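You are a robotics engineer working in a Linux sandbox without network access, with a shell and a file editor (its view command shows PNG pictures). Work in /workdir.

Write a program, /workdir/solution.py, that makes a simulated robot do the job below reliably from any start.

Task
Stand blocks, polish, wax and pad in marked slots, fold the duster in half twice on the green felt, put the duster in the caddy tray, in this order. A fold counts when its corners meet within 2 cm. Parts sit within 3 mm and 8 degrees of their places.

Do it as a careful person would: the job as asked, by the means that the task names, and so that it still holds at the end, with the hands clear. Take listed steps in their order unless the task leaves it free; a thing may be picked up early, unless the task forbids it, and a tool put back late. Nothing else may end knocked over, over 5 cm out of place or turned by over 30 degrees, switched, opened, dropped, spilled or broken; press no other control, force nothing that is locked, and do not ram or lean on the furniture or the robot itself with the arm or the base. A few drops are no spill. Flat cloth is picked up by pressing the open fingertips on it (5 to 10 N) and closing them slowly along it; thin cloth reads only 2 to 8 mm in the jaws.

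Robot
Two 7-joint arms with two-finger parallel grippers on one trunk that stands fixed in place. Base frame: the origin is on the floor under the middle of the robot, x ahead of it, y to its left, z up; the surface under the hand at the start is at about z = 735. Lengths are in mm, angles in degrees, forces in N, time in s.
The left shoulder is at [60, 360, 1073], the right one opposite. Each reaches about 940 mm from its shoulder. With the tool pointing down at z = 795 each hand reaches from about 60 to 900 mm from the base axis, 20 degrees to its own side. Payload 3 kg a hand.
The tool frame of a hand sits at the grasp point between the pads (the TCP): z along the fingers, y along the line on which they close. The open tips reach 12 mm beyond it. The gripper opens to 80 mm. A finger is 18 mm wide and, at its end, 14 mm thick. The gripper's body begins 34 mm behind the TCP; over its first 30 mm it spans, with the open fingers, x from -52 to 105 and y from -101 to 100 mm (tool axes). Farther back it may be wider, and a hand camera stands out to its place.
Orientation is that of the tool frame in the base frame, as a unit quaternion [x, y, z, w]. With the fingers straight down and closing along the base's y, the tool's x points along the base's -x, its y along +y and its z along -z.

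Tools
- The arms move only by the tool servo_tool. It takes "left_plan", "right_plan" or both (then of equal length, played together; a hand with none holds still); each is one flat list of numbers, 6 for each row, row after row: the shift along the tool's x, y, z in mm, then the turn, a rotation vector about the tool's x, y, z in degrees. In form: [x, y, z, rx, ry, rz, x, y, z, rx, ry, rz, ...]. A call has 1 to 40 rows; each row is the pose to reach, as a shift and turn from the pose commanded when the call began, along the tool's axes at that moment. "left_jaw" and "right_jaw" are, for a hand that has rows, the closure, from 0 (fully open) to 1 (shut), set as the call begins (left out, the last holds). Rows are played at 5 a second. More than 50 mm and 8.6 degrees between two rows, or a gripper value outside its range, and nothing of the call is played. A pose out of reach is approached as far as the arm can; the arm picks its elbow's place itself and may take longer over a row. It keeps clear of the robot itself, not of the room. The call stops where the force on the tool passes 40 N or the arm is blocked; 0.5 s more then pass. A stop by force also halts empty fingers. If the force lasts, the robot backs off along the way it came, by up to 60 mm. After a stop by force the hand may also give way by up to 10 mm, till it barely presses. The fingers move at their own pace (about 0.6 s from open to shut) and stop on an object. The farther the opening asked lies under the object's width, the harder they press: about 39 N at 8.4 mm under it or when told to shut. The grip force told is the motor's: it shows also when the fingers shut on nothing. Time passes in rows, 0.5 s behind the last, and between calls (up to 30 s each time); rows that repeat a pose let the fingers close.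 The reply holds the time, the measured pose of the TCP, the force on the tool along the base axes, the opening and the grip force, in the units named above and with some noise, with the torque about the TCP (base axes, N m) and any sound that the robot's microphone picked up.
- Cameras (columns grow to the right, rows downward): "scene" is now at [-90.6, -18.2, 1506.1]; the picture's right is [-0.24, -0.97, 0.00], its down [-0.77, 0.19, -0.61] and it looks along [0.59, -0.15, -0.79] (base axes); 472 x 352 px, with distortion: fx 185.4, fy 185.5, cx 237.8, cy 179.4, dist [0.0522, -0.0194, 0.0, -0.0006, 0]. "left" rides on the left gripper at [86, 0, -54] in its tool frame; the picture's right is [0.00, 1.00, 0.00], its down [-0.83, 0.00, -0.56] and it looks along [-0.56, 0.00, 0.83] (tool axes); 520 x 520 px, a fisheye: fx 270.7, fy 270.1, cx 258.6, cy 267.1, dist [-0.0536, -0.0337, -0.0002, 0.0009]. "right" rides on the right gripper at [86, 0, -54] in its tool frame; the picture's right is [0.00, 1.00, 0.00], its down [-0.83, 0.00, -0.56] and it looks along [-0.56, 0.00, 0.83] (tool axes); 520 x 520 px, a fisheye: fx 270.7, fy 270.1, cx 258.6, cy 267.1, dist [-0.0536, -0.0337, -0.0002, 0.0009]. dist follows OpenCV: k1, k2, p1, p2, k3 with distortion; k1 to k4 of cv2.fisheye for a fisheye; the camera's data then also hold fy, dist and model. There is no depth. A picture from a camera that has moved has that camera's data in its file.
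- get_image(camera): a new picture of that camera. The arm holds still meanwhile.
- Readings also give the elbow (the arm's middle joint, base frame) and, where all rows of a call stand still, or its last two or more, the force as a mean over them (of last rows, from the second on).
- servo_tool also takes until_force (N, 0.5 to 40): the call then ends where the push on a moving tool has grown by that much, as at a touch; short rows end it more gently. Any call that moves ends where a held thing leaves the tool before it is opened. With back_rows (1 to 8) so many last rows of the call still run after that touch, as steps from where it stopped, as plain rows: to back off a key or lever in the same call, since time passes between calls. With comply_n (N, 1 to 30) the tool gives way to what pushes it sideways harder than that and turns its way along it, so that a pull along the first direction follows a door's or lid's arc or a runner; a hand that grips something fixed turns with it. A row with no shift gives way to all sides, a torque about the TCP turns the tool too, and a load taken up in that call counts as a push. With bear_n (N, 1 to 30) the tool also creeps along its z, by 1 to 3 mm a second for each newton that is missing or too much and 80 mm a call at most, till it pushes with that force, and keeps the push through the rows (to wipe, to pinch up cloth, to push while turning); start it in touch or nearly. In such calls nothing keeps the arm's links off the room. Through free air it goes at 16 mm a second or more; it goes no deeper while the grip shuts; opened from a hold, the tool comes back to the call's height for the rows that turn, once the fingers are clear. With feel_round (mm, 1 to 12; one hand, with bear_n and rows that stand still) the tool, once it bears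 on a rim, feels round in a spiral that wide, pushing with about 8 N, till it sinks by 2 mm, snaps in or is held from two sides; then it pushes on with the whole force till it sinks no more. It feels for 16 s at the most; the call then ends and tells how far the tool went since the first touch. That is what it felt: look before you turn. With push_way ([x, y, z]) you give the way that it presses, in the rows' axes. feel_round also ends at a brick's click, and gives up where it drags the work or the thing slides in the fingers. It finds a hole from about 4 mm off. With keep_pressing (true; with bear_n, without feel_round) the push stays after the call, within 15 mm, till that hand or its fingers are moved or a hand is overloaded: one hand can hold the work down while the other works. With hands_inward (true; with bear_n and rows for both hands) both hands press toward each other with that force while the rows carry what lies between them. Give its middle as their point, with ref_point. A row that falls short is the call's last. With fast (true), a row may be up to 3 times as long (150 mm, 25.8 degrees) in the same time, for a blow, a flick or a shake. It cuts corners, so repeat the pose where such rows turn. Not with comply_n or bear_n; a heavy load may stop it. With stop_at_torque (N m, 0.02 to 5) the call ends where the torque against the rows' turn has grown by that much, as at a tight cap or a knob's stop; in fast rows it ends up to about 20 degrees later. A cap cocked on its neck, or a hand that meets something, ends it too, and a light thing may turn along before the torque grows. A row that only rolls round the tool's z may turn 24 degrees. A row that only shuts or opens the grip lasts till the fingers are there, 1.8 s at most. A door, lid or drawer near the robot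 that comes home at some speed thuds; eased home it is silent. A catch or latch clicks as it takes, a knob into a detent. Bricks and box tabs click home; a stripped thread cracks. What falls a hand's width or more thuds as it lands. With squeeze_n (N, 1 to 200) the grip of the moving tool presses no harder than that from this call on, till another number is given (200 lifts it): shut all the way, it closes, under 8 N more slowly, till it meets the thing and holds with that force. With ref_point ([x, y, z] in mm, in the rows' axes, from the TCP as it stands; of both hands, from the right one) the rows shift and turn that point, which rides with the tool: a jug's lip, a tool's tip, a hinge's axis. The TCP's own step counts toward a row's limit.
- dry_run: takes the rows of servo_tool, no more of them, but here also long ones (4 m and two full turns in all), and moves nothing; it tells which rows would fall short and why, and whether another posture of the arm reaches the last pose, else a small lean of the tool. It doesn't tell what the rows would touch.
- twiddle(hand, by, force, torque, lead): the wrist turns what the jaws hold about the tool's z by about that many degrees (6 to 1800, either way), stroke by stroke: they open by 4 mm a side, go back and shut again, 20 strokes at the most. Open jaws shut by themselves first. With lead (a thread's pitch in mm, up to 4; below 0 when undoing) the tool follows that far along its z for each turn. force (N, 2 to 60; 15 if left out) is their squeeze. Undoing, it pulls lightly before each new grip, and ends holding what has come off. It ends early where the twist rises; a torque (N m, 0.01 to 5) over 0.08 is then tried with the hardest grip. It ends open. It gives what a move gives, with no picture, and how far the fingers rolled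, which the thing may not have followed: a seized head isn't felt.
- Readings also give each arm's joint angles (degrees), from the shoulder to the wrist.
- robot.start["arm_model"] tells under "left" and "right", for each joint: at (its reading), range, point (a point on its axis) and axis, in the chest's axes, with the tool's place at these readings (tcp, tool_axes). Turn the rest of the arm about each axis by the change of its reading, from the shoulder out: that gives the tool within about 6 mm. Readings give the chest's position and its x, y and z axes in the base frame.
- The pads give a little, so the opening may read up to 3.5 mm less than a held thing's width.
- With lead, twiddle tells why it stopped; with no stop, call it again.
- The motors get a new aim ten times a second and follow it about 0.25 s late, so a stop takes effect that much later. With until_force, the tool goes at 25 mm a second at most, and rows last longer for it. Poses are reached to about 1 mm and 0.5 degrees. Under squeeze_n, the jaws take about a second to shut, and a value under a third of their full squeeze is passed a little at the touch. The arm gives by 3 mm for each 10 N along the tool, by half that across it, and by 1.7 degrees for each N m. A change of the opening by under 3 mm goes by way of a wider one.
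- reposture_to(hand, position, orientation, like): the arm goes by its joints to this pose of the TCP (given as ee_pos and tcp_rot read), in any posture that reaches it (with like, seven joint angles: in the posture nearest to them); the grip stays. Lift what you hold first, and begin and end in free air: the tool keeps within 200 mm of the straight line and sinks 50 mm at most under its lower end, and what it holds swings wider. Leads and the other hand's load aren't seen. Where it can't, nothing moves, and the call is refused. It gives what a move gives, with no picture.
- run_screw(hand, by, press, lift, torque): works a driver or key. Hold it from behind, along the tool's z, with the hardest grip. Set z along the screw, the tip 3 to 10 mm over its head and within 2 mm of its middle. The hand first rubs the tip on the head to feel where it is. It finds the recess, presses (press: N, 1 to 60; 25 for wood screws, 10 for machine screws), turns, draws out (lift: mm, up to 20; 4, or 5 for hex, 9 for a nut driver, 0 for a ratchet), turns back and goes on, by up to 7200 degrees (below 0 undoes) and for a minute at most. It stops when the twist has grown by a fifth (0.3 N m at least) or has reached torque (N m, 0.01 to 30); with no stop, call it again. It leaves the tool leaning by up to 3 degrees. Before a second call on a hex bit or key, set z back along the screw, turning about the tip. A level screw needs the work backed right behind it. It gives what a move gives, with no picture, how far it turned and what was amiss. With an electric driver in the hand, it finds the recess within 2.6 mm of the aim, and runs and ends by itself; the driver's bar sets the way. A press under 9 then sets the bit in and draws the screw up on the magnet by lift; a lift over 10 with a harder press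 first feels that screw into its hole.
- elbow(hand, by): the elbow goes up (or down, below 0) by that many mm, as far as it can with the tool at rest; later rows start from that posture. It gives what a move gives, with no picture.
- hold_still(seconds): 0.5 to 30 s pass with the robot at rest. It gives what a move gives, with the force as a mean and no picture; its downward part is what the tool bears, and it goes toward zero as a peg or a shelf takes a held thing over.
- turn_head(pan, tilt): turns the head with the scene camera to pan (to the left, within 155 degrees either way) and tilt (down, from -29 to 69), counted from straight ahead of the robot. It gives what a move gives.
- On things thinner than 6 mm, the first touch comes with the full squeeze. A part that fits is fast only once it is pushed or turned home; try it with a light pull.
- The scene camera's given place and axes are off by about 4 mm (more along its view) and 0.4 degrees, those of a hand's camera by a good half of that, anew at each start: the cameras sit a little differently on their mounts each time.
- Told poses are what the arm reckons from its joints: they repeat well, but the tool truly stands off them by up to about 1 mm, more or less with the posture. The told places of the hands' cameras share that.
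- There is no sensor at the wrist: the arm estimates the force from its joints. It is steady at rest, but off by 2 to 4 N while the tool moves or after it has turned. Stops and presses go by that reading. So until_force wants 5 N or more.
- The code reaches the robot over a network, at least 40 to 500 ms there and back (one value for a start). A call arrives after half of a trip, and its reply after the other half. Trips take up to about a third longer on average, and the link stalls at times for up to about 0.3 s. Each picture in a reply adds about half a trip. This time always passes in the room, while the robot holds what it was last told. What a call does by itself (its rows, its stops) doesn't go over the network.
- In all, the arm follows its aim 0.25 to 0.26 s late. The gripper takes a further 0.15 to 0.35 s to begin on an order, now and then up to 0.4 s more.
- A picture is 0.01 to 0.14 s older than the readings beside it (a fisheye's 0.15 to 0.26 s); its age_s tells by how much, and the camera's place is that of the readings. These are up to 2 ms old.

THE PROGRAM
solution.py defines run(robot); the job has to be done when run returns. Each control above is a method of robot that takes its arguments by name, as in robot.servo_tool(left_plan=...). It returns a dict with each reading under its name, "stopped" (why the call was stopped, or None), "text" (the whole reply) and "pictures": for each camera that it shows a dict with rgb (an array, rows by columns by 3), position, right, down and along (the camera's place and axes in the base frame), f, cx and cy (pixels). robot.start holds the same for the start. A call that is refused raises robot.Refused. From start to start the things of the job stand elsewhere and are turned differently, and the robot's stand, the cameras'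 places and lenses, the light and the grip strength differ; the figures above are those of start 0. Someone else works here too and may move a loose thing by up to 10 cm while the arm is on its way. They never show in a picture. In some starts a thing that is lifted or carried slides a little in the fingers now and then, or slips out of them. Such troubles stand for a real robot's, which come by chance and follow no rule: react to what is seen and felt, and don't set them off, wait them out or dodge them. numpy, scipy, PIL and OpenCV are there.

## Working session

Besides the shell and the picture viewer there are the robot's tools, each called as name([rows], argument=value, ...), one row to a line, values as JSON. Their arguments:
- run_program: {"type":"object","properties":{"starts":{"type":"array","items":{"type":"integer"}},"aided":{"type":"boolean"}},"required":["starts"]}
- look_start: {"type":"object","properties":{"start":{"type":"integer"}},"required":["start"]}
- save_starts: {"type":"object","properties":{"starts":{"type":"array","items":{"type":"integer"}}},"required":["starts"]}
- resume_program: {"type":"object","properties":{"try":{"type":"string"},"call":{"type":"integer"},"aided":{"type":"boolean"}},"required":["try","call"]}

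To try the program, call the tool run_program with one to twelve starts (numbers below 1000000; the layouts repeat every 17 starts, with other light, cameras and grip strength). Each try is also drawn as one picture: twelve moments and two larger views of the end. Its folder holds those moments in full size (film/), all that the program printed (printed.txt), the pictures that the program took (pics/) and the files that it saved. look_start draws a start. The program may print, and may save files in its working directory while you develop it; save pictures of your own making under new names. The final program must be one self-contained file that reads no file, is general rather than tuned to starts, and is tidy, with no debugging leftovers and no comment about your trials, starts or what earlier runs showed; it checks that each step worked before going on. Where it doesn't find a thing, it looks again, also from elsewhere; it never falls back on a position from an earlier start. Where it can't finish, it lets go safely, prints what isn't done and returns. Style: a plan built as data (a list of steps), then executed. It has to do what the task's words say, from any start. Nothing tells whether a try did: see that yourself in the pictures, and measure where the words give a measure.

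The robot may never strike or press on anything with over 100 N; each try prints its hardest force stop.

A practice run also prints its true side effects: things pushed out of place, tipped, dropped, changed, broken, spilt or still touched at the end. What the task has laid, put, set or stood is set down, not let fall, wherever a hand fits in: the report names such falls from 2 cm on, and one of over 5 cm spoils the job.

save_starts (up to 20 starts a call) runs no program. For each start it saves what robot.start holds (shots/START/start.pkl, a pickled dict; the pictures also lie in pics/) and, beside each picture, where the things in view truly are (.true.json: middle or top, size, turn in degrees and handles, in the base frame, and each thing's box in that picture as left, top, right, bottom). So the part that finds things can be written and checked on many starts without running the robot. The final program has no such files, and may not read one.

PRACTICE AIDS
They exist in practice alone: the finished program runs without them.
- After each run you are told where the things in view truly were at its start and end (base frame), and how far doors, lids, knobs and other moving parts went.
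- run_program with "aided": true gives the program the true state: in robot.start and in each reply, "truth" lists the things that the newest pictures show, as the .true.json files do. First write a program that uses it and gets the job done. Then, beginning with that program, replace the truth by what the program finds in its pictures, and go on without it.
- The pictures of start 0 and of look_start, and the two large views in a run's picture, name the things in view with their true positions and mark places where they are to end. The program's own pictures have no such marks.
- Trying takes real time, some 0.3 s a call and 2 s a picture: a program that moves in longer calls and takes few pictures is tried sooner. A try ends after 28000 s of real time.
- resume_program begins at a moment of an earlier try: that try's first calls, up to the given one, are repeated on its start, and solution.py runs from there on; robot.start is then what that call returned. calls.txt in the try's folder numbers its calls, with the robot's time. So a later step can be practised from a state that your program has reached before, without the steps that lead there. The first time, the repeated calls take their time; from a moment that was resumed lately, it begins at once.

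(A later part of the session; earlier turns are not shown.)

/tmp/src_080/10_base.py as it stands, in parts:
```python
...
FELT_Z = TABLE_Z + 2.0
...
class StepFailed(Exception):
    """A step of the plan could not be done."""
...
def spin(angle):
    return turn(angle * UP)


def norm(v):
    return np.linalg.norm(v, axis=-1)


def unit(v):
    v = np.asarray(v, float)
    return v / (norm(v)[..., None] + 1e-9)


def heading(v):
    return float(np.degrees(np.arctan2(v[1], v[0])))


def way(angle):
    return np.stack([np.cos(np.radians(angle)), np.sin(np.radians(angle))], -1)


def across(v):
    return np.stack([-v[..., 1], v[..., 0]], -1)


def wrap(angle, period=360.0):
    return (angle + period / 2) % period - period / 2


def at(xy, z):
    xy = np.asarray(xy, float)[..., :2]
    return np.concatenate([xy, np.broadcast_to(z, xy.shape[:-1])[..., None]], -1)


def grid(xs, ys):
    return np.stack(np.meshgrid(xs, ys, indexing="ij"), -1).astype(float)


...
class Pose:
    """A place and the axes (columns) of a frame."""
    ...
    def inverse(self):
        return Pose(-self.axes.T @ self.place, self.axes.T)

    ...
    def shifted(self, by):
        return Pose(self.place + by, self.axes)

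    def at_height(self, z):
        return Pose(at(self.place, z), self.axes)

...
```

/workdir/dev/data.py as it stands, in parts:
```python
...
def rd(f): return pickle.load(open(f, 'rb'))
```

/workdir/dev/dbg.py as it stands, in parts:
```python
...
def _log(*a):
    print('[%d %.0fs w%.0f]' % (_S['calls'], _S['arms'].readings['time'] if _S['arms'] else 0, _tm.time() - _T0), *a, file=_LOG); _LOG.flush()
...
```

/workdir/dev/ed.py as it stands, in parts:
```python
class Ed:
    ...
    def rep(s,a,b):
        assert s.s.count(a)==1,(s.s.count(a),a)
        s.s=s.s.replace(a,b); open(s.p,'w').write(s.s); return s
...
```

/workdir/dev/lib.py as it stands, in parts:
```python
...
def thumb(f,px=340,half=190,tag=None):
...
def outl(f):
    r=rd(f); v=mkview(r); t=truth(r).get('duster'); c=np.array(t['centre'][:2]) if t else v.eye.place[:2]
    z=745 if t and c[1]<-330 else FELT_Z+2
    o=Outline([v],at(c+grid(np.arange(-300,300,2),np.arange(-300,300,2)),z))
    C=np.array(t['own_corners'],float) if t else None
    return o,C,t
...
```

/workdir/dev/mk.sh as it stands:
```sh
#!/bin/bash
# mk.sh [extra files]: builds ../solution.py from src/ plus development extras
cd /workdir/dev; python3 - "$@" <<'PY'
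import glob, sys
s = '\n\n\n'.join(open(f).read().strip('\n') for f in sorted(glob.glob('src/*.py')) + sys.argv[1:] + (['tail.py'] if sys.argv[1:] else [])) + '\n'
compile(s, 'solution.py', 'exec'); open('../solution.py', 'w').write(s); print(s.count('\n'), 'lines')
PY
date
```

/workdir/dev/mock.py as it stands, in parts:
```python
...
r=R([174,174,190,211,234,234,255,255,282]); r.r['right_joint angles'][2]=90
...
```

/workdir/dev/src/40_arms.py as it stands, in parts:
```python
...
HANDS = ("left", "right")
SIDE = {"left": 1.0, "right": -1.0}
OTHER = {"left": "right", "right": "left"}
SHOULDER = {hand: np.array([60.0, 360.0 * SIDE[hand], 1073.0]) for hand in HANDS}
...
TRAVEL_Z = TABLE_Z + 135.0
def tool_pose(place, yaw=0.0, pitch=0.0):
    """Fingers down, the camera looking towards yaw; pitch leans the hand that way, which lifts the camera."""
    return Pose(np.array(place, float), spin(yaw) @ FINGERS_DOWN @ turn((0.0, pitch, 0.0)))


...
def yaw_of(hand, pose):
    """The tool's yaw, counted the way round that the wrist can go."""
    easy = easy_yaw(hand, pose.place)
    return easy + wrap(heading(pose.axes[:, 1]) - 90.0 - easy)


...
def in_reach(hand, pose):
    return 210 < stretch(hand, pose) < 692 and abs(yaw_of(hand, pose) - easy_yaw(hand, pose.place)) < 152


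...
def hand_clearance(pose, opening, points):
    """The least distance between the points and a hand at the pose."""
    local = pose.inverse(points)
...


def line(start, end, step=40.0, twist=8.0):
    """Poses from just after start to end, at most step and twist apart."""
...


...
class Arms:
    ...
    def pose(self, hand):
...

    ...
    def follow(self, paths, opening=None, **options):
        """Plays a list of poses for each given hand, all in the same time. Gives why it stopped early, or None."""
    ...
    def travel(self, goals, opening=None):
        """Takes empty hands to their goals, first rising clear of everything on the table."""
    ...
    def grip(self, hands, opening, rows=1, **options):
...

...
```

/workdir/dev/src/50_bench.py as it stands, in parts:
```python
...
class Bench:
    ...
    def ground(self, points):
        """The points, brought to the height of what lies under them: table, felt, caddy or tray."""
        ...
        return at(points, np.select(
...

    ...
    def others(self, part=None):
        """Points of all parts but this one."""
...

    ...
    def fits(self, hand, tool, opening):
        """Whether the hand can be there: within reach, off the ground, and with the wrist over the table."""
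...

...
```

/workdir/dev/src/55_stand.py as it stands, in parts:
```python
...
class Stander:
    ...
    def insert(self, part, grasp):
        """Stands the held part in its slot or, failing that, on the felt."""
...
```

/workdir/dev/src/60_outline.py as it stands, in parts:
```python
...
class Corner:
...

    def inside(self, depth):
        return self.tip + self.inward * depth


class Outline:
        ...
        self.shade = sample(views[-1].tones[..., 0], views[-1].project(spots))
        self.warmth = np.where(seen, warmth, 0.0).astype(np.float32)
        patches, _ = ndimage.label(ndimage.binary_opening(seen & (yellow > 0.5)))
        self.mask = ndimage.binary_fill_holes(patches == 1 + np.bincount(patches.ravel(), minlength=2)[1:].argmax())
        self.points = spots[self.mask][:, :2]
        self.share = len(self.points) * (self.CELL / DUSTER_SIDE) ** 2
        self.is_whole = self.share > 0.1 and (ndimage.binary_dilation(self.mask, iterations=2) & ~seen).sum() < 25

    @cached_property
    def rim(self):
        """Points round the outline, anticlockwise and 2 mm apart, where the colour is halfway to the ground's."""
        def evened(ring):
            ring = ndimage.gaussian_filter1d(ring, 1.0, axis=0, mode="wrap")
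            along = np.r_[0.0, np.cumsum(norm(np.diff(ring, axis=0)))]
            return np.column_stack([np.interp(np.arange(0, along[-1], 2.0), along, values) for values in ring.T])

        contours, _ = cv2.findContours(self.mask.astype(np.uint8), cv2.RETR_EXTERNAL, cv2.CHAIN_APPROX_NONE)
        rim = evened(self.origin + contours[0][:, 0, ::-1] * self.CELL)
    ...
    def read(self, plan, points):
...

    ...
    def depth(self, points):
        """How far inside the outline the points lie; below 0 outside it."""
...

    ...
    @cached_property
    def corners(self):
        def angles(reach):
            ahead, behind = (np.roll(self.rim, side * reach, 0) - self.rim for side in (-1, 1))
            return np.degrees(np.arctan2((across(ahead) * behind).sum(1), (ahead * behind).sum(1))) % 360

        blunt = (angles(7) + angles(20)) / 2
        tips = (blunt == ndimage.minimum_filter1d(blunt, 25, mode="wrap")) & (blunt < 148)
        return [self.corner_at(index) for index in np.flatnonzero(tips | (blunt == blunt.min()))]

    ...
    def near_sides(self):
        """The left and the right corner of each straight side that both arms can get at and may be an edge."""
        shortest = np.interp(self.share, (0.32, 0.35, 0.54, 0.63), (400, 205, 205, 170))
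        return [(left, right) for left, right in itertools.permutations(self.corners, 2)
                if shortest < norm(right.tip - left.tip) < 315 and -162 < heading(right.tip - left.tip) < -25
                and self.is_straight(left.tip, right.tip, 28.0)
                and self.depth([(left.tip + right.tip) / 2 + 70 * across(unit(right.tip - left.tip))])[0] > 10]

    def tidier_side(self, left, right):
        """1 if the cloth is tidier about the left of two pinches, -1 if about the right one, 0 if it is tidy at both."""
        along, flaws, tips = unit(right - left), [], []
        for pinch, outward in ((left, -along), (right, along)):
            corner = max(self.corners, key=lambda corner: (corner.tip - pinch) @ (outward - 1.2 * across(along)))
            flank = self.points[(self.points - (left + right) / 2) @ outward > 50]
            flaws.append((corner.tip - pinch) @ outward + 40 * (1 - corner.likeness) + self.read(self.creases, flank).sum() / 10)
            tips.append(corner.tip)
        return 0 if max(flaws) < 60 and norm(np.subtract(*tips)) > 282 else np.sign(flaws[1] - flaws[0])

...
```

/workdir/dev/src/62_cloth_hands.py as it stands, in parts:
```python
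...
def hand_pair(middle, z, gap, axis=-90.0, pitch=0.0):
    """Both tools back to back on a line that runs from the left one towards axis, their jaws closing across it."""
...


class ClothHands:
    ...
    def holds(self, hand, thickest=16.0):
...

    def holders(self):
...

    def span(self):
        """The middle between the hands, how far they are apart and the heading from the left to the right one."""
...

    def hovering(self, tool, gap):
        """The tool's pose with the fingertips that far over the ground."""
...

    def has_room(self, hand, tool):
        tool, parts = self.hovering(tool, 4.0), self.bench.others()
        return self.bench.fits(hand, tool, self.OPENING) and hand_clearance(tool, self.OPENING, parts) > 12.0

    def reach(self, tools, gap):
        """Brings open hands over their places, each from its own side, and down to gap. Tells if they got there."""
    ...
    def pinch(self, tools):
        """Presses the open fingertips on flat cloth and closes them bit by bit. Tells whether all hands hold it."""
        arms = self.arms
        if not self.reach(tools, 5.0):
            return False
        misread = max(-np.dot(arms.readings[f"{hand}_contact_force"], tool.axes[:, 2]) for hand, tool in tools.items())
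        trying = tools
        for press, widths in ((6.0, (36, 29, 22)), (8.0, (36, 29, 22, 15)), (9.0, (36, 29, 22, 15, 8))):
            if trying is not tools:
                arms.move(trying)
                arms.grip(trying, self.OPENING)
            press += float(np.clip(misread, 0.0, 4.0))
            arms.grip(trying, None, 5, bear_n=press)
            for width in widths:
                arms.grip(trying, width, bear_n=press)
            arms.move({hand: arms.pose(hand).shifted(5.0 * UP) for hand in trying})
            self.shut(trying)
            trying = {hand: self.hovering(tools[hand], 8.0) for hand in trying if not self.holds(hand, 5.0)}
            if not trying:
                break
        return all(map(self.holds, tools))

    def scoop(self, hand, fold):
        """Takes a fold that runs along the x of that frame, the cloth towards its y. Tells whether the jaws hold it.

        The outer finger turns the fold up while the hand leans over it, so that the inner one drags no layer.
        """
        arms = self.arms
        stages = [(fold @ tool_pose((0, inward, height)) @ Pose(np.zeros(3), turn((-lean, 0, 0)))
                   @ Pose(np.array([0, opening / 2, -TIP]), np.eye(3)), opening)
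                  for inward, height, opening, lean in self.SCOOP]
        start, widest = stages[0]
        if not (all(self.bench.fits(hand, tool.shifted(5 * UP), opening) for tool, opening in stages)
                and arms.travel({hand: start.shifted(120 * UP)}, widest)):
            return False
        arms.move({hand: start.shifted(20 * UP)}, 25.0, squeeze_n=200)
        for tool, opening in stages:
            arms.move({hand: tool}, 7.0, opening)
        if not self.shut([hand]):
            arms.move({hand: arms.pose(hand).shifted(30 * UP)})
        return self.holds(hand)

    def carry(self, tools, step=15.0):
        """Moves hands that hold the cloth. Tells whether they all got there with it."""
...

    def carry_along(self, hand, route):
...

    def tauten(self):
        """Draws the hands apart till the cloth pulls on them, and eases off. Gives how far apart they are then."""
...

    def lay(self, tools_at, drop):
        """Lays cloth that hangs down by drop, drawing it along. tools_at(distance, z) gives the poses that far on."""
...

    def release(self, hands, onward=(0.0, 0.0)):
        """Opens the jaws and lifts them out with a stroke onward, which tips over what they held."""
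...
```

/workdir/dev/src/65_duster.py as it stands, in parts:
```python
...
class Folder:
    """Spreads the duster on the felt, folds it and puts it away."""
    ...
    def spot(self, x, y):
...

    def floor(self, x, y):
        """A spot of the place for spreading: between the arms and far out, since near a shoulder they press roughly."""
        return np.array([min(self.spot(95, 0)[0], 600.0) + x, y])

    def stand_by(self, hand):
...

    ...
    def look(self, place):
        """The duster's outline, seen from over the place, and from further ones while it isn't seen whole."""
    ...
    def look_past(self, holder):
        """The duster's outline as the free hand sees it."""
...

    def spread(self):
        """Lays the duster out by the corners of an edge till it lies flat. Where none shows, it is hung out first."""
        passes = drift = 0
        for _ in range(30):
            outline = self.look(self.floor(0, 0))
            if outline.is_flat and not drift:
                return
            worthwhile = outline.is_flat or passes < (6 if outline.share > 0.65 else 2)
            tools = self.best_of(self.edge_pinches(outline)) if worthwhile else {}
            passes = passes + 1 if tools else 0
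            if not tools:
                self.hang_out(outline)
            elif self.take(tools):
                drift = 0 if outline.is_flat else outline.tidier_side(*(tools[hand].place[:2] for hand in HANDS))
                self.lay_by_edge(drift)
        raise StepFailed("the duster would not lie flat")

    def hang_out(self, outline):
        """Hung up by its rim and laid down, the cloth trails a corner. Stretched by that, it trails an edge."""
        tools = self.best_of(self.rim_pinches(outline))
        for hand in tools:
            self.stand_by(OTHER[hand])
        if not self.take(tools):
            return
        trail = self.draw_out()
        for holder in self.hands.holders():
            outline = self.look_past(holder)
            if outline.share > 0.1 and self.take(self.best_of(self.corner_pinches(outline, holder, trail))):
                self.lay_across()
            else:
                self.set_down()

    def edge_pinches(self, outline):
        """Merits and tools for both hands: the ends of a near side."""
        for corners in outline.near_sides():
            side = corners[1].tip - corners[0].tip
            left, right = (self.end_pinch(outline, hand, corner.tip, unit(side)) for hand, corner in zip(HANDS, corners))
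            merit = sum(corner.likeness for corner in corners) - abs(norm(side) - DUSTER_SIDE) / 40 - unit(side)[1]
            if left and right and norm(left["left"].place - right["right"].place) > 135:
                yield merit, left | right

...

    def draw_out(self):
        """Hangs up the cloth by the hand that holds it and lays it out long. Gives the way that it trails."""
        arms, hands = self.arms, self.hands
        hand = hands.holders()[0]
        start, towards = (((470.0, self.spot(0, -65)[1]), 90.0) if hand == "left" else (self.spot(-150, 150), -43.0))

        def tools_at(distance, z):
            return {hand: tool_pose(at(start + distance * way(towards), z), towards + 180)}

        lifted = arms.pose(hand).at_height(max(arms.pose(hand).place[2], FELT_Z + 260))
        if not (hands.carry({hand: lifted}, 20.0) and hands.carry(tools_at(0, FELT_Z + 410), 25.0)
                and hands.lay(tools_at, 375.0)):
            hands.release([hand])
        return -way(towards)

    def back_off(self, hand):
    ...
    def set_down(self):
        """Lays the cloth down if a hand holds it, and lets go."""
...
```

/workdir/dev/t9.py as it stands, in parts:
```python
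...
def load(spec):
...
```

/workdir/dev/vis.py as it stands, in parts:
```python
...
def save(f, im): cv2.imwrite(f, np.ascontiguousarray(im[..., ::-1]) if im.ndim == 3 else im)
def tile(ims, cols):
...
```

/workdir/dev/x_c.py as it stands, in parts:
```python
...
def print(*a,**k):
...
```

```bash
cd /workdir/dev && cat lib.py pics.py mock.py | head -150; grep -n "def fits" -A22 src/50_bench.py; grep -n "def view_from" -A22 src/50_bench.py
```

```text
import glob as _g
for _f in sorted(_g.glob('/workdir/dev/src/*.py')): exec(compile(open(_f).read(), _f, 'exec'))
from data import *
from vis import save, tile
np.set_printoptions(suppress=True, precision=2, linewidth=200)
def mkview(rep, cam=None, fix=np.zeros(6)):
    cam = cam or next(iter(rep['pictures']))
    if cam == 'scene': return View(rep['pictures'][cam])
    p = rep['pictures'][cam]
    if cam + '_ee_pos' in rep:
        return View(p, Pose(np.array(rep[cam + '_ee_pos']), Rotation.from_quat(rep[cam + '_tcp_rot']).as_matrix()), rep[cam + '_width'], rep.get('fix', fix))
    A = np.array([p['right'], p['down'], p['along']]).T @ np.array([[0, 1, 0], [-.8269, 0, -.5623], [-.5623, 0, .8269]])
    return View(p, Pose(p['position'] - A @ [85.2, 0.2, -54.4], A), rep.get('w', 80), fix)
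def draw(view, pts, im=None, col=(255, 0, 255), k=2):
    im = cv2.resize(view.rgb, None, fx=k, fy=k, interpolation=cv2.INTER_CUBIC) if im is None else im
    for u, v in view.project(pts): cv2.circle(im, (int(round((u + .5) * k - .5)), int(round((v + .5) * k - .5))), 1, col, -1)
    return im
def thumb(f,px=340,half=190,tag=None):
    r=rd(f); v=mkview(r); t=truth(r).get('duster') if r.get('truth') else None
    if 'view_from' in f:
        c=np.array(t['centre'][:2]) if t else v.eye.place[:2]+(20,0)
        g=np.linspace(half,-half,px); im=sample(v.rgb,v.project(at(c+grid(g,g),FELT_Z+3))).copy()
        for i,k in enumerate(t['own_corners'] if t else []):
            k=np.array(k); k=v.eye.place+(k-v.eye.place)*(FELT_Z+3-v.eye.place[2])/(k[2]-v.eye.place[2])
            q=((half-(k[:2]-c))/(2*half)*(px-1))[::-1].round().astype(int); cv2.circle(im,tuple(map(int,q)),2,(255,0,0),-1); cv2.putText(im,str(i),(int(q[0])+4,int(q[1])),0,.4,(255,0,0))
    elif '_see' in f: im=cv2.resize(v.rgb[250:450,160:360],(px,px),interpolation=cv2.INTER_CUBIC)
    elif 'scene' in f: im=cv2.resize(v.rgb[70:250,110:290],(px,px),interpolation=cv2.INTER_CUBIC)
    else: im=cv2.resize(v.rgb[100:500,100:500],(px,px),interpolation=cv2.INTER_AREA)
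    cv2.putText(im,tag or f.split('/')[-1][1:4],(2,11),0,.42,(255,255,255)); return im
def outl(f):
    r=rd(f); v=mkview(r); t=truth(r).get('duster'); c=np.array(t['centre'][:2]) if t else v.eye.place[:2]
    z=745 if t and c[1]<-330 else FELT_Z+2
    o=Outline([v],at(c+grid(np.arange(-300,300,2),np.arange(-300,300,2)),z))
    C=np.array(t['own_corners'],float) if t else None
    return o,C,t
def gaps(C): return sorted(int(round(norm(C[i]-C[j]))) for i in range(4) for j in range(i))
#!/usr/bin/env python3
"""pics.py RUN px cols half start:call ..."""
import sys,glob; sys.path.insert(0,'/workdir/dev')
from lib import *
run,px,n,half=sys.argv[1],*map(int,sys.argv[2:5]); ims=[]
for a in sys.argv[5:]:
    s,ks=a.split(':')
    for k in ks.split(','): ims.append(thumb(glob.glob('/workdir/runs/%s_start%s/p%03d_*'%(run,s,int(k)))[0],px,half,s+':'+k))
save('/tmp/m.png',tile(ims,n))
"""smoke test: replays stored pictures against a kinematic stand-in for the robot, to catch crashes in the cloth stage"""
import sys,glob,os,pickle,numpy as np,re
os.makedirs('/tmp/mock',exist_ok=True); os.chdir('/tmp/mock')
exec(compile(open('/workdir/solution.py').read(),'solution.py','exec'))
d='/workdir/runs/058_start45/'
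def P(n): return pickle.load(open(glob.glob(d+'p%03d_*'%n)[0],'rb'))
class R:
    class Refused(Exception): pass
    def __init__(s,seq): s.seq=list(seq); s.start=P(174); s.r=dict(s.start); s.r.pop('pictures'); s.r.update(stopped=None,text=''); s.last=174; s.rng=np.random.default_rng(int(sys.argv[1]))
    def get_image(s,camera):
        if sys._getframe(2).f_code.co_name!='_see': s.last=s.seq.pop(0) if s.seq else s.rng.choice([174,190,211,234,255,282])
        r=P(s.last); return dict(pictures={camera:next(iter(r['pictures'].values()))},truth=r['truth'],rr=r)
    def servo_tool(s,**o):
        for h in HANDS:
            if h+'_plan' in o:
                rows=np.reshape(o[h+'_plan'],(-1,6)); assert len(rows)<=40
                ps=[Pose(np.zeros(3),np.eye(3))]+[Pose(r[:3],turn(r[3:])) for r in rows]
                for a,b in zip(ps,ps[1:]): assert norm(b.place-a.place)<=50 and norm(turn_vector(a.axes.T@b.axes))<=8.6,(o.keys(),rows)
                p=Pose(np.array(s.r[h+'_ee_pos']),Rotation.from_quat(s.r[h+'_tcp_rot']).as_matrix())@ps[len(ps)//3 if 'until_force' in o else -1]
                s.r[h+'_ee_pos']=p.place; s.r[h+'_tcp_rot']=Rotation.from_matrix(p.axes).as_quat()
                if h+'_jaw' in o: s.r[h+'_width']=80*(1-o[h+'_jaw']) or s.rng.choice([0,2.,7.],p=[.15,.75,.1])
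        s.r['time']+=.1; return dict(s.r)
    def reposture_to(s,hand,position,orientation,like): s.r.update({hand+'_ee_pos':position,hand+'_tcp_rot':orientation}); return dict(s.r)
    def dry_run(s,**o): return dict(text='every row is in reach')
r=R([174,174,190,211,234,234,255,255,282]); r.r['right_joint angles'][2]=90
def _v(self,camera,rep):
    q=rep['rr']; c=next(iter(q['pictures'])); return View(q['pictures'][c],Pose(np.array(q[c+'_ee_pos']),Rotation.from_quat(q[c+'_tcp_rot']).as_matrix()),80.,q['fix'])
Arms.view=_v
arms,b,f=setup(r,(464,-56)); b.track_caddy=lambda *a:True
for st in build_plan(b,Stander(arms,b),f)[5:]:
    try: st.action(); _print('ok',st.name)
    except StepFailed as e: _print('failed',st.name,e); f.set_down()
130:    def fits(self, hand, tool, opening):
131-        """Whether the hand can be there: within reach, off the ground, and with the wrist over the table."""
132-        if not in_reach(hand, tool) or self.felt.inverse(tool((0, 0, -310)))[0] > 320:
133-            return False
134-        points = tool(hand_points(opening))
135-        return (points - self.ground(points))[:, 2].min() > 2.0
136-
137-    def clear_for(self, view, part, pose):
138-        """Where the picture doesn't show things that would hide the part at this pose: other parts and the caddy."""
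139-        eye, points = view.eye.place, pose(part.skin)
140-        clear = self.clear_at(view, part, points.mean(0))
141-        at_rim = points + (eye - points) * ((Caddy.TOP_Z - points[:, 2:]) / (eye[2] - points[:, 2:]))
142-        hidden = (points[:, 2] < Caddy.TOP_Z - 1) & (self.ground(at_rim)[:, 2] == Caddy.TOP_Z)
143-        if hidden.mean() < 0.15 or hidden.all():
144-            return clear * (not hidden.all())
145-        return clear * cv2.dilate(view.silhouette(points[~hidden]), np.ones((9, 9), np.uint8))
146-
147-    def clear_at(self, view, part, place):
148-        """Where the picture isn't taken up by other parts that are nearer than the place."""
149-        far = norm(place - view.eye.place)
150-        return view.clear_of(cloud for cloud in self.clouds(but=part).values()
151-                             if norm(cloud.mean(0) - view.eye.place) < far and norm(cloud.mean(0) - place) < 150)
152-
89:    def view_from(self, hand, frame, eye, yaw=0.0, pitch=15.0):
90-        """A picture from a place given in a frame on the table."""
91-        self.arms.travel({hand: frame @ camera_pose(eye, yaw, pitch)}, FULLY_OPEN)
92-        return self.arms.look(hand)
93-
94-    def ground(self, points):
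95-        """The points, brought to the height of what lies under them: table, felt, caddy or tray."""
96-        on_felt, on_caddy = (frame.inverse(at(points, 0.0))[..., :2] for frame in (self.felt, self.caddy))
97-        return at(points, np.select(
98-            [(abs(on_caddy - Caddy.TRAY[:2]) < Caddy.TRAY_SIZE / 2).all(-1), (abs(on_caddy) < Caddy.SIZE / 2).all(-1),
99-             (abs(on_felt) < FELT_SIDE / 2).all(-1)], [Caddy.TOP_Z + Caddy.TRAY[2], Caddy.TOP_Z, FELT_Z], TABLE_Z))
100-
101-    def spots(self, middle, half_x, half_y):
102-        return self.ground(middle[:2] + grid(np.arange(-half_x, half_x, 4), np.arange(-half_y, half_y, 4)))
103-
104-    def seat(self, part):
105-        """The pose of the part when it stands in its slot."""
106-        return self.caddy @ Pose(at(self.slots[part.name], -Caddy.SLOT_DEPTH), np.eye(3))
107-
108-    def is_seated(self, part):
109-        pose = self.poses.get(part)
110-        return bool(pose) and pose.tilt < 6 and norm(pose.place - self.seat(part).place) < 5.0
111-
```

```bash
cd /workdir/dev && cp -r src src_096 && cat ed.py && python3 - <<'E'
import re
p='src/65_duster.py'; s=open(p).read()
a=s.index('    def spread(self):'); b=s.index('    def draw_out(self):')
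new='''    def spread(self):
        """Lays the duster out by the corners of an edge till it lies flat. Where none shows, one is brought out first."""
        passes = 0
        for _ in range(20):
            outline = self.look(self.floor(0, 0))
            if outline.is_flat and passes:
                return
            tools = self.best_of(self.edge_pinches(outline)) if outline.share > 0.55 and passes < 3 else {}
            passes = passes + 1 if tools else 1
            if self.take(tools) if tools else self.bring_out_edge(outline):
                self.lay_by_edge()
            self.set_down()
        raise StepFailed("the duster would not lie flat")

    def bring_out_edge(self, outline):
        """Gets the hands to the two corners of an edge, and tells whether that worked.

        Hung up by its rim and laid down, the cloth trails a corner. Stretched by that, it trails the next one.
        """
        tools = self.best_of(self.rim_pinches(outline))
        if not tools:
            return False
        (hand,) = tools
        keeper = OTHER[hand]
        self.stand_by(keeper)
        return (self.take(tools) and self.draw_out(hand) and self.take_corner(keeper, self.trailing_pinches)
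                and self.lay_across(hand) and self.take_corner(hand, self.next_pinches))

    def take_corner(self, hand, pinches):
        """The free hand takes a corner of the cloth that the other one holds. Tells whether that worked."""
        holder = OTHER[hand]
        return any(self.take(self.best_of(pinches(self.look_past(holder), hand, self.arms.pose(holder).place[:2])))
                   for _ in range(2))

    def rim_pinches(self, outline):
        """Merits and tools for one hand: smooth places by the rim.

        On a cloth that lies smooth they are a hand's width from a corner, and both fingers stand well inside the rim,
        where they take the upper layer only.
        """
        rim, tips = outline.rim, np.array([corner.tip for corner in outline.corners])
        smooth = outline.read(outline.creases, outline.points).mean() < 0.15
        for point, along in zip(rim[::4], unit(np.roll(rim, -14, 0) - np.roll(rim, 14, 0))[::4]):
            tool = tool_pose(at(point + (42 if smooth else 19) * across(along), 0.0), wrap(heading(along) + 90, 180))
            patch = tool(at(grid(np.arange(-15, 16, 5), np.arange(-35, 36, 5)), 0.0))
            merit = (min(outline.depth(patch[3]).min(), 10) / 10 - 4 * outline.read(outline.creases, patch).mean()
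                     - smooth * abs(norm(tips - point).min() - 85) / 25 - point[0] / 150 - self.missed(tool.place[:2]))
            yield from ((merit, {"left": tool}), (merit - 0.5, {"right": tool}))

    def trailing_pinches(self, outline, hand, held):
        """Merits and tools for the hand: the corners farthest from where the cloth is held, by their far edge."""
        for corner in outline.corners:
            distance, side = norm(corner.tip - held), -SIDE[hand]
            if distance > 215:
                for merit, tools in self.end_pinches(outline, hand, corner.tip, corner.edge(side), side):
                    yield merit + 40 * corner.likeness + distance, tools

    def next_pinches(self, outline, hand, held):
        """Merits and tools for the hand: corners whose near edge runs to the corner that is held."""
        for corner in outline.corners:
            to_held, along = held - corner.tip, corner.edge(SIDE[hand])
            if 190 < norm(to_held) < 320 and along @ unit(to_held) > 0.8:
                for merit, tools in self.end_pinches(outline, hand, corner.tip, along, SIDE[hand]):
                    yield merit + 80 * corner.likeness - abs(norm(to_held) - 266), tools

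    def edge_pinches(self, outline):
        """Merits and tools for both hands: the corners of a near side."""
        for left, right in outline.near_sides():
            along = unit(right.tip - left.tip)
            ends = [self.best_of(self.end_pinches(outline, hand, corner.tip, along * SIDE[hand], SIDE[hand]))
                    for hand, corner in zip(HANDS, (left, right))]
            if all(ends):
                yield left.likeness + right.likeness - along[1], ends[0] | ends[1]

    def end_pinches(self, outline, hand, tip, along, side):
        """Merits and tools by the tip of an edge, which has the cloth on its left (side 1) or its right (side -1)."""
        inset, inward = grid(np.arange(26, 44, 4), np.arange(12, 54, 4)).reshape(-1, 2), side * across(along)
        spots = tip + inset @ [along, inward]
        outer, inner = (outline.depth(spots + finger * inward) for finger in (-27, 27))
        costs = inset[:, 0] + 4 * abs(outer - 5) + 4 * np.maximum(14 - inner, 0) + 20 * self.missed(spots)
        return [(-cost, {hand: tool_pose(at(spot, 0.0), heading(along))}) for spot, cost in zip(spots, costs) if cost < 130]

    def missed(self, places):
        """How often a pinch has missed at about these places."""
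        return sum(norm(places - miss) < 9.0 for miss in self.misses)

    def best_of(self, choices):
        """The tools of the highest merit that have room."""
        return next((tools for _, tools in sorted(choices, key=lambda choice: -choice[0])
                     if all(self.hands.has_room(hand, tool) for hand, tool in tools.items())), {})

    def take(self, tools):
        """Pinches up the cloth. Tells whether that worked; if not, the hands are lifted off."""
        if not tools or self.hands.pinch(tools):
            return bool(tools)
        self.misses += [tool.place[:2] for hand, tool in tools.items() if not self.hands.holds(hand)]
        self.hands.release(list(tools))
        return False

    def hang_up(self):
        middle, gap, axis = self.hands.span()
        return (self.hands.carry(hand_pair(middle, FELT_Z + 150, gap, axis))
                and self.hands.carry(hand_pair(self.floor(-200, 0), FELT_Z + 310, gap), 20.0))

    def lay_out(self, end, towards, gap, drop):
        """Lays down the cloth that hangs from both hands, drawing it along a heading till they are at the end."""
        def tools_at(distance, z):
            return hand_pair(end + (distance - drop - 35) * way(towards), z, gap, towards - 90)

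        return self.hands.lay(tools_at, drop)

    def lay_across(self, hand):
        """Lays down the cloth that the hands hold across it. That hand lets go and draws back the upper half."""
        fold = Pose(at(self.floor(40, -40 * SIDE[hand]), FELT_Z), spin(-25 * SIDE[hand]))
        if not (self.hang_up() and self.lay_out(fold.place[:2], -25 * SIDE[hand], self.hands.span()[1] + 18.0, 240.0)):
            return False
        self.hands.release([hand], 30 * fold.axes[:2, 0])
        self.draw_back(hand, fold)
        return True

    def draw_back(self, hand, fold):
        start, end = (fold @ tool_pose((x, 25 * SIDE[hand], 0), -90 * SIDE[hand]) for x in (-105, 30))
        self.hands.stroke(hand, start, end.place - start.place)

    def lay_by_edge(self):
        """Lays the cloth down taut and drags it on a little, which draws out what is tucked under its trailing edge."""
        hands = self.hands
        if self.hang_up():
            gap = hands.tauten()
            if self.lay_out(self.floor(75, 0), 0.0, gap, 270.0) and hands.carry(hand_pair(self.floor(125, 0), FELT_Z + 19, gap)):
                hands.release(HANDS, (30, 0))

'''
s=s[:a]+new+s[b:]
s=s.replace('''    def draw_out(self):
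        """Hangs up the cloth by the hand that holds it and lays it out long. Gives the way that it trails."""
        arms, hands = self.arms, self.hands
        hand = hands.holders()[0]
''','''    def draw_out(self, hand):
        """Hangs up the cloth by the hand that holds it and lays it out long. Tells whether the hand kept hold."""
        arms, hands = self.arms, self.hands
''').replace('''        if not (hands.carry({hand: lifted}, 20.0) and hands.carry(tools_at(0, FELT_Z + 410), 25.0)
                and hands.lay(tools_at, 375.0)):
            hands.release([hand])
        return -way(towards)
''','''        return hands.carry({hand: lifted}, 20.0) and hands.carry(tools_at(0, FELT_Z + 410), 25.0) and hands.lay(tools_at, 375.0)
''').replace('self.draw_out()','self.draw_out(hand)').replace('min(self.spot(95, 0)[0], 600.0)','min(self.spot(112, 0)[0], 600.0)')
open(p,'w').write(s)

p='src/60_outline.py'; s=open(p).read()
a=s.index('    def tidier_side'); b=s.index('    @cached_property\n    def near_edge')
s=s[:a]+s[b:]
s=s.replace('''    def inside(self, depth):
        return self.tip + self.inward * depth
''','''    def edge(self, side):
        """The way of the edge that leaves it anticlockwise (side 1) or clockwise (side -1)."""
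        return way(heading(self.inward) - side * self.angle / 2)
''').replace('''        shortest = np.interp(self.share, (0.32, 0.35, 0.54, 0.63), (400, 205, 205, 170))
''','').replace('if shortest < norm(right.tip - left.tip) < 315','if 262 < norm(right.tip - left.tip) < 315')
s=s.replace('''    def corners(self):
        def angles''','''    def corners(self):
        def angles''').replace('''        blunt = (angles(7) + angles(20)) / 2
''','''        if self.share < 0.05:
            return []
        blunt = (angles(7) + angles(20)) / 2
''')
open(p,'w').write(s)

p='src/62_cloth_hands.py'; s=open(p).read()
s=s.replace('''        tool, parts = self.hovering(tool, 4.0), self.bench.others()
        return self.bench.fits(hand, tool, self.OPENING) and hand_clearance(tool, self.OPENING, parts) > 12.0
''','''        """Whether the hand can pinch there: clear of other things, and not near its shoulder, where it presses roughly."""
        tool = self.hovering(tool, 4.0)
        return (norm((tool.place - SHOULDER[hand])[:2]) > 455 and self.bench.fits(hand, tool, self.OPENING)
                and hand_clearance(tool, self.OPENING, self.bench.others()) > 12.0)
''').replace('''            arms.grip(trying, None, 5, bear_n=press)
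            for width in widths:
                arms.grip(trying, width, bear_n=press)
''','''            if arms.grip(trying, None, 5, bear_n=press) or any(arms.grip(trying, width, bear_n=press) for width in widths):
                return False
''').replace('''    def scoop(self, hand, fold):''','''    def stroke(self, hand, tool, shift):
        """Draws the upper layer of the cloth along under the shut fingertips."""
        arms = self.arms
        if self.reach({hand: tool}, 5.0):
            arms.grip([hand], 0.0)
            if not arms.grip([hand], None, 5, bear_n=5.0):
                arms.follow({hand: line(arms.pose(hand), arms.pose(hand).shifted(shift), 9.0)}, bear_n=5.0)
        arms.travel({hand: arms.pose(hand).at_height(TRAVEL_Z)}, self.OPENING)

    def scoop(self, hand, fold):''')
open(p,'w').write(s)

p='src/50_bench.py'; s=open(p).read()
s=s.replace('''        return (points - self.ground(points))[:, 2].min() > 2.0
''','''        return (points - self.ground(points))[:, 2].min() > 2.0 and self.felt.inverse(points)[:, 0].max() < 378
''').replace("within reach, off the ground, and with the wrist over the table.","within reach, off the ground, and clear of the wall behind the table.")
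open(p,'w').write(s)
E
cat > x_e.py <<'E'
# variants of the draw-back
_S['limit']=235
_db0=Folder.draw_back
def _db(self,hand,fold):
    self.look_past(OTHER[hand])
    v=int(self.arms.robot.start['pictures']['scene']['f']*1000)%2; _log('VARIANT',['stroke','pinch'][v])
    if not v: return _db0(self,hand,fold)
    route=[fold @ tool_pose((x, 25 * SIDE[hand], z), -90 * SIDE[hand]) for x,z in ((-90,0),(-60,60),(0,65),(45,22))]
    if self.take({hand:route[0]}):
        self.hands.carry_along(hand,route[1:]); self.hands.release([hand])
Folder.draw_back=_db
E
./mk.sh dbg.py x_c.py x_e.py && for i in 1 2 3; do python3 mock.py $i 2>&1 | tail -4; done
cat > t20.py <<'E'
import sys,glob; sys.path.insert(0,'/workdir/dev')
from lib import *
class A: pass
ims=[]
for a in sys.argv[2:]:
    s,ks=a.split(':')
    for k in ks.split(','):
        f=glob.glob('/workdir/runs/%s_start%s/p%03d_*'%(sys.argv[1],s,int(k)))[0]; r=rd(f); o,C,t=outl(f)
        hand=next(iter(r['pictures'])); held=np.array(r[OTHER[hand]+'_ee_pos'][:2])
        F=Folder.__new__(Folder); F.misses=[]
        c=sorted(F.trailing_pinches(o,hand,held),key=lambda c:-c[0])
        im=thumb(f,316,235,s+':'+k); cc=np.array(t['centre'][:2])
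        if c:
            tool=c[0][1][hand]; print(s,k,round(c[0][0]),tool.place.round(),round(yaw_of(hand,tool)),in_reach(hand,tool.at_height(750)),round(norm((tool.place-SHOULDER[hand])[:2])))
            for sg in (-1,1):
                q=tool([(x,sg*y,0) for x,y in ((-9,22),(9,22),(9,36),(-9,36))])[:,:2]
                cv2.polylines(im,[((235-(q-cc))/470*315)[:,::-1].round().astype(np.int32)],True,(0,0,255))
        ims.append(im)
save('/tmp/m.png',tile(ims,6))
E
python3 t20.py 096 75:223,322,416 76:195,422 77:194,242,307 78:219,432 79:217 80:201,325 81:218,283,431 82:179,352,437 83:203,288,449 84:249
```

```text
class Ed:
    def __init__(s,p): s.p='/workdir/dev/'+p; s.s=open(s.p).read()
    def rep(s,a,b):
        assert s.s.count(a)==1,(s.s.count(a),a)
        s.s=s.s.replace(a,b); open(s.p,'w').write(s.s); return s
    def cut(s,a,b,new):
        i=s.s.index(a); j=s.s.index(b,i) if b else len(s.s)
        s.s=s.s[:i]+new+s.s[j:]; open(s.p,'w').write(s.s); return s
2371 lines
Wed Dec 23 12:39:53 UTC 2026
  File "solution.py", line 1958, in bring_out_edge
  File "solution.py", line 2049, in lay_across
  File "solution.py", line 2358, in _db
KeyError: 'scene'
  File "solution.py", line 1958, in bring_out_edge
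  File "solution.py", line 2049, in lay_across
  File "solution.py", line 2358, in _db
KeyError: 'scene'
  File "solution.py", line 1958, in bring_out_edge
  File "solution.py", line 2049, in lay_across
  File "solution.py", line 2358, in _db
KeyError: 'scene'
75 322 264 [464.  73.   0.] 26 True 592
75 416 283 [474.  17.   0.] 32 True 560
76 195 314 [454. -75.   0.] 34 True 487
76 422 288 [511. -77.   0.] 44 True 532
77 194 291 [449.  46.   0.] 12 True 562
77 242 268 [513.  77.   0.] 74 True 629
77 307 291 [520.  56.   0.] 62 True 620
78 219 270 [452.   3.   0.] 26 True 534
78 432 253 [386.  49.   0.] -8 True 523
79 217 286 [413.  55.   0.] 30 True 545
80 201 318 [427. -97.   0.] -18 True 586
80 325 289 [387. -36.   0.] 22 True 461
81 218 289 [443.  45.   0.] 12 True 557
81 283 238 [427.  81.   0.] 41 True 574
81 431 298 [425.   5.   0.] 30 True 516
82 179 269 [398.  21.   0.] 7 True 509
82 352 239 [407.  43.   0.] -17 True 532
82 437 263 [486.  21.   0.] 95 True 572
83 203 281 [382.  59.   0.] 47 True 528
83 288 265 [479.  48.   0.] 22 True 584
83 449 211 [504.  94.   0.] 89 True 635
84 249 288 [386.  65.   0.] 22 True 536
```

View /tmp/m.png

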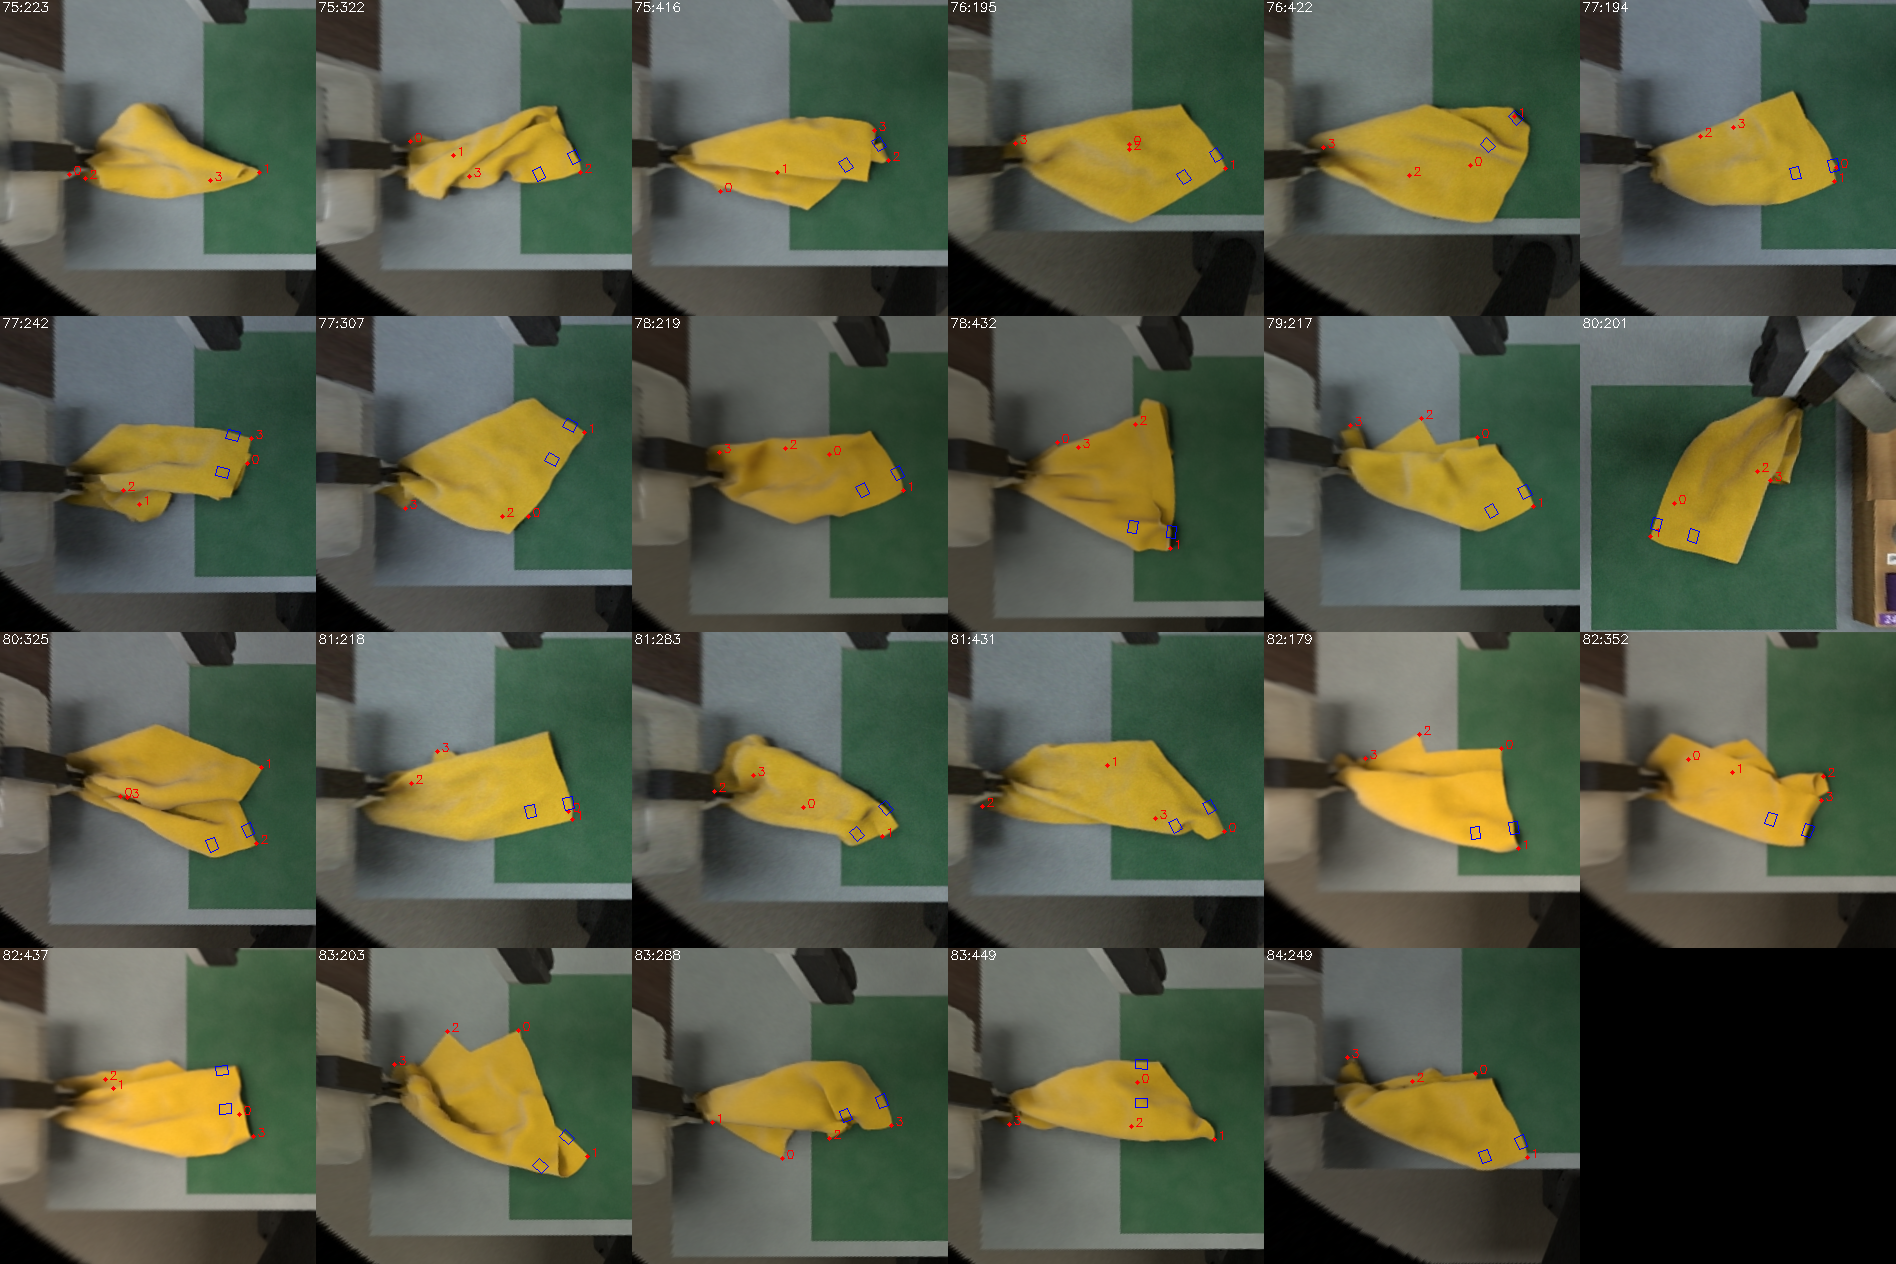

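```bash
cd /workdir/dev && python3 - <<'E'
from ed import Ed
Ed('src/65_duster.py').rep('''        start, towards = (((470.0, self.spot(0, -65)[1]), 90.0) if hand == "left" else (self.spot(-150, 150), -43.0))
''','''        start, towards = (self.floor(-85, self.spot(0, -65)[1]), 90.0) if hand == "left" else (self.spot(-150, 150), -43.0)
''')
Ed('x_e.py').rep("self.arms.robot.start['pictures']['scene']['f']*1000","next(iter(self.arms.robot.start['pictures'].values()))['cx']*100")
E
./mk.sh dbg.py x_c.py x_e.py && for i in 1 2 3; do python3 mock.py $i 2>&1 | tail -4; done; python3 - <<'E'
import pickle,glob
for f in sorted(glob.glob('/workdir/shots/*/start.pkl'))[:12]:
    p=next(iter(pickle.load(open(f,'rb'))['pictures'].values())); print(p['cx'],end=' ')
E
grep -c VARIANT /tmp/mock/log.txt; grep VARIANT /tmp/mock/log.txt | head -1
```

```text
2371 lines
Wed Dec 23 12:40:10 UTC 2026
failed spread the duster on the felt the duster is nowhere to be seen
failed fold the duster in half the corners of the first fold do not meet
failed fold the duster in half again the corners of the second fold do not meet
failed put the duster in the tray the duster has come unfolded
ok spread the duster on the felt
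failed fold the duster in half the corners of the first fold do not meet
failed fold the duster in half again the corners of the second fold do not meet
failed put the duster in the tray the duster has come unfolded
ok spread the duster on the felt
failed fold the duster in half the duster no longer lies flat
failed fold the duster in half again the corners of the second fold do not meet
failed put the duster in the tray the duster has come unfolded
237.8 237.8 237.8 237.8 237.8 237.8 237.8 237.8 237.8 237.8 237.8 237.8 4
[52 334s w0] VARIANT stroke
```

```bash
cd /workdir/dev && python3 - <<'E'
from ed import Ed
Ed('x_e.py').rep("['cx']*100","['rgb'].sum()+int(_sys.argv[0]=='mock.py' and _sys.argv[1])")
E
./mk.sh dbg.py x_c.py x_e.py && for i in 2 3; do python3 mock.py $i 2>&1 | tail -4 | head -1;  grep VARIANT /tmp/mock/log.txt | head -1; done; sed -i "s/+int(_sys.argv\[0\]=='mock.py' and _sys.argv\[1\])//" x_e.py; ./mk.sh dbg.py x_c.py x_e.py; python3 mock.py 2 | head -1; python3 mock2.py 2>&1 | tail -3
```

```text
2371 lines
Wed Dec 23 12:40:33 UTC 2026
ok spread the duster on the felt
[42 333s w0] VARIANT stroke
ok spread the duster on the felt
[52 334s w0] VARIANT pinch
2371 lines
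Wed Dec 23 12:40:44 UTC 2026
ok spread the duster on the felt
18 0.42258383393274657 1 [(-14, 'G(right w60 False foot [-0. 30. 11.] up [  0.  -57.3])')]
  recheck True
  nudged [  0.1 -40.  105.9]
```

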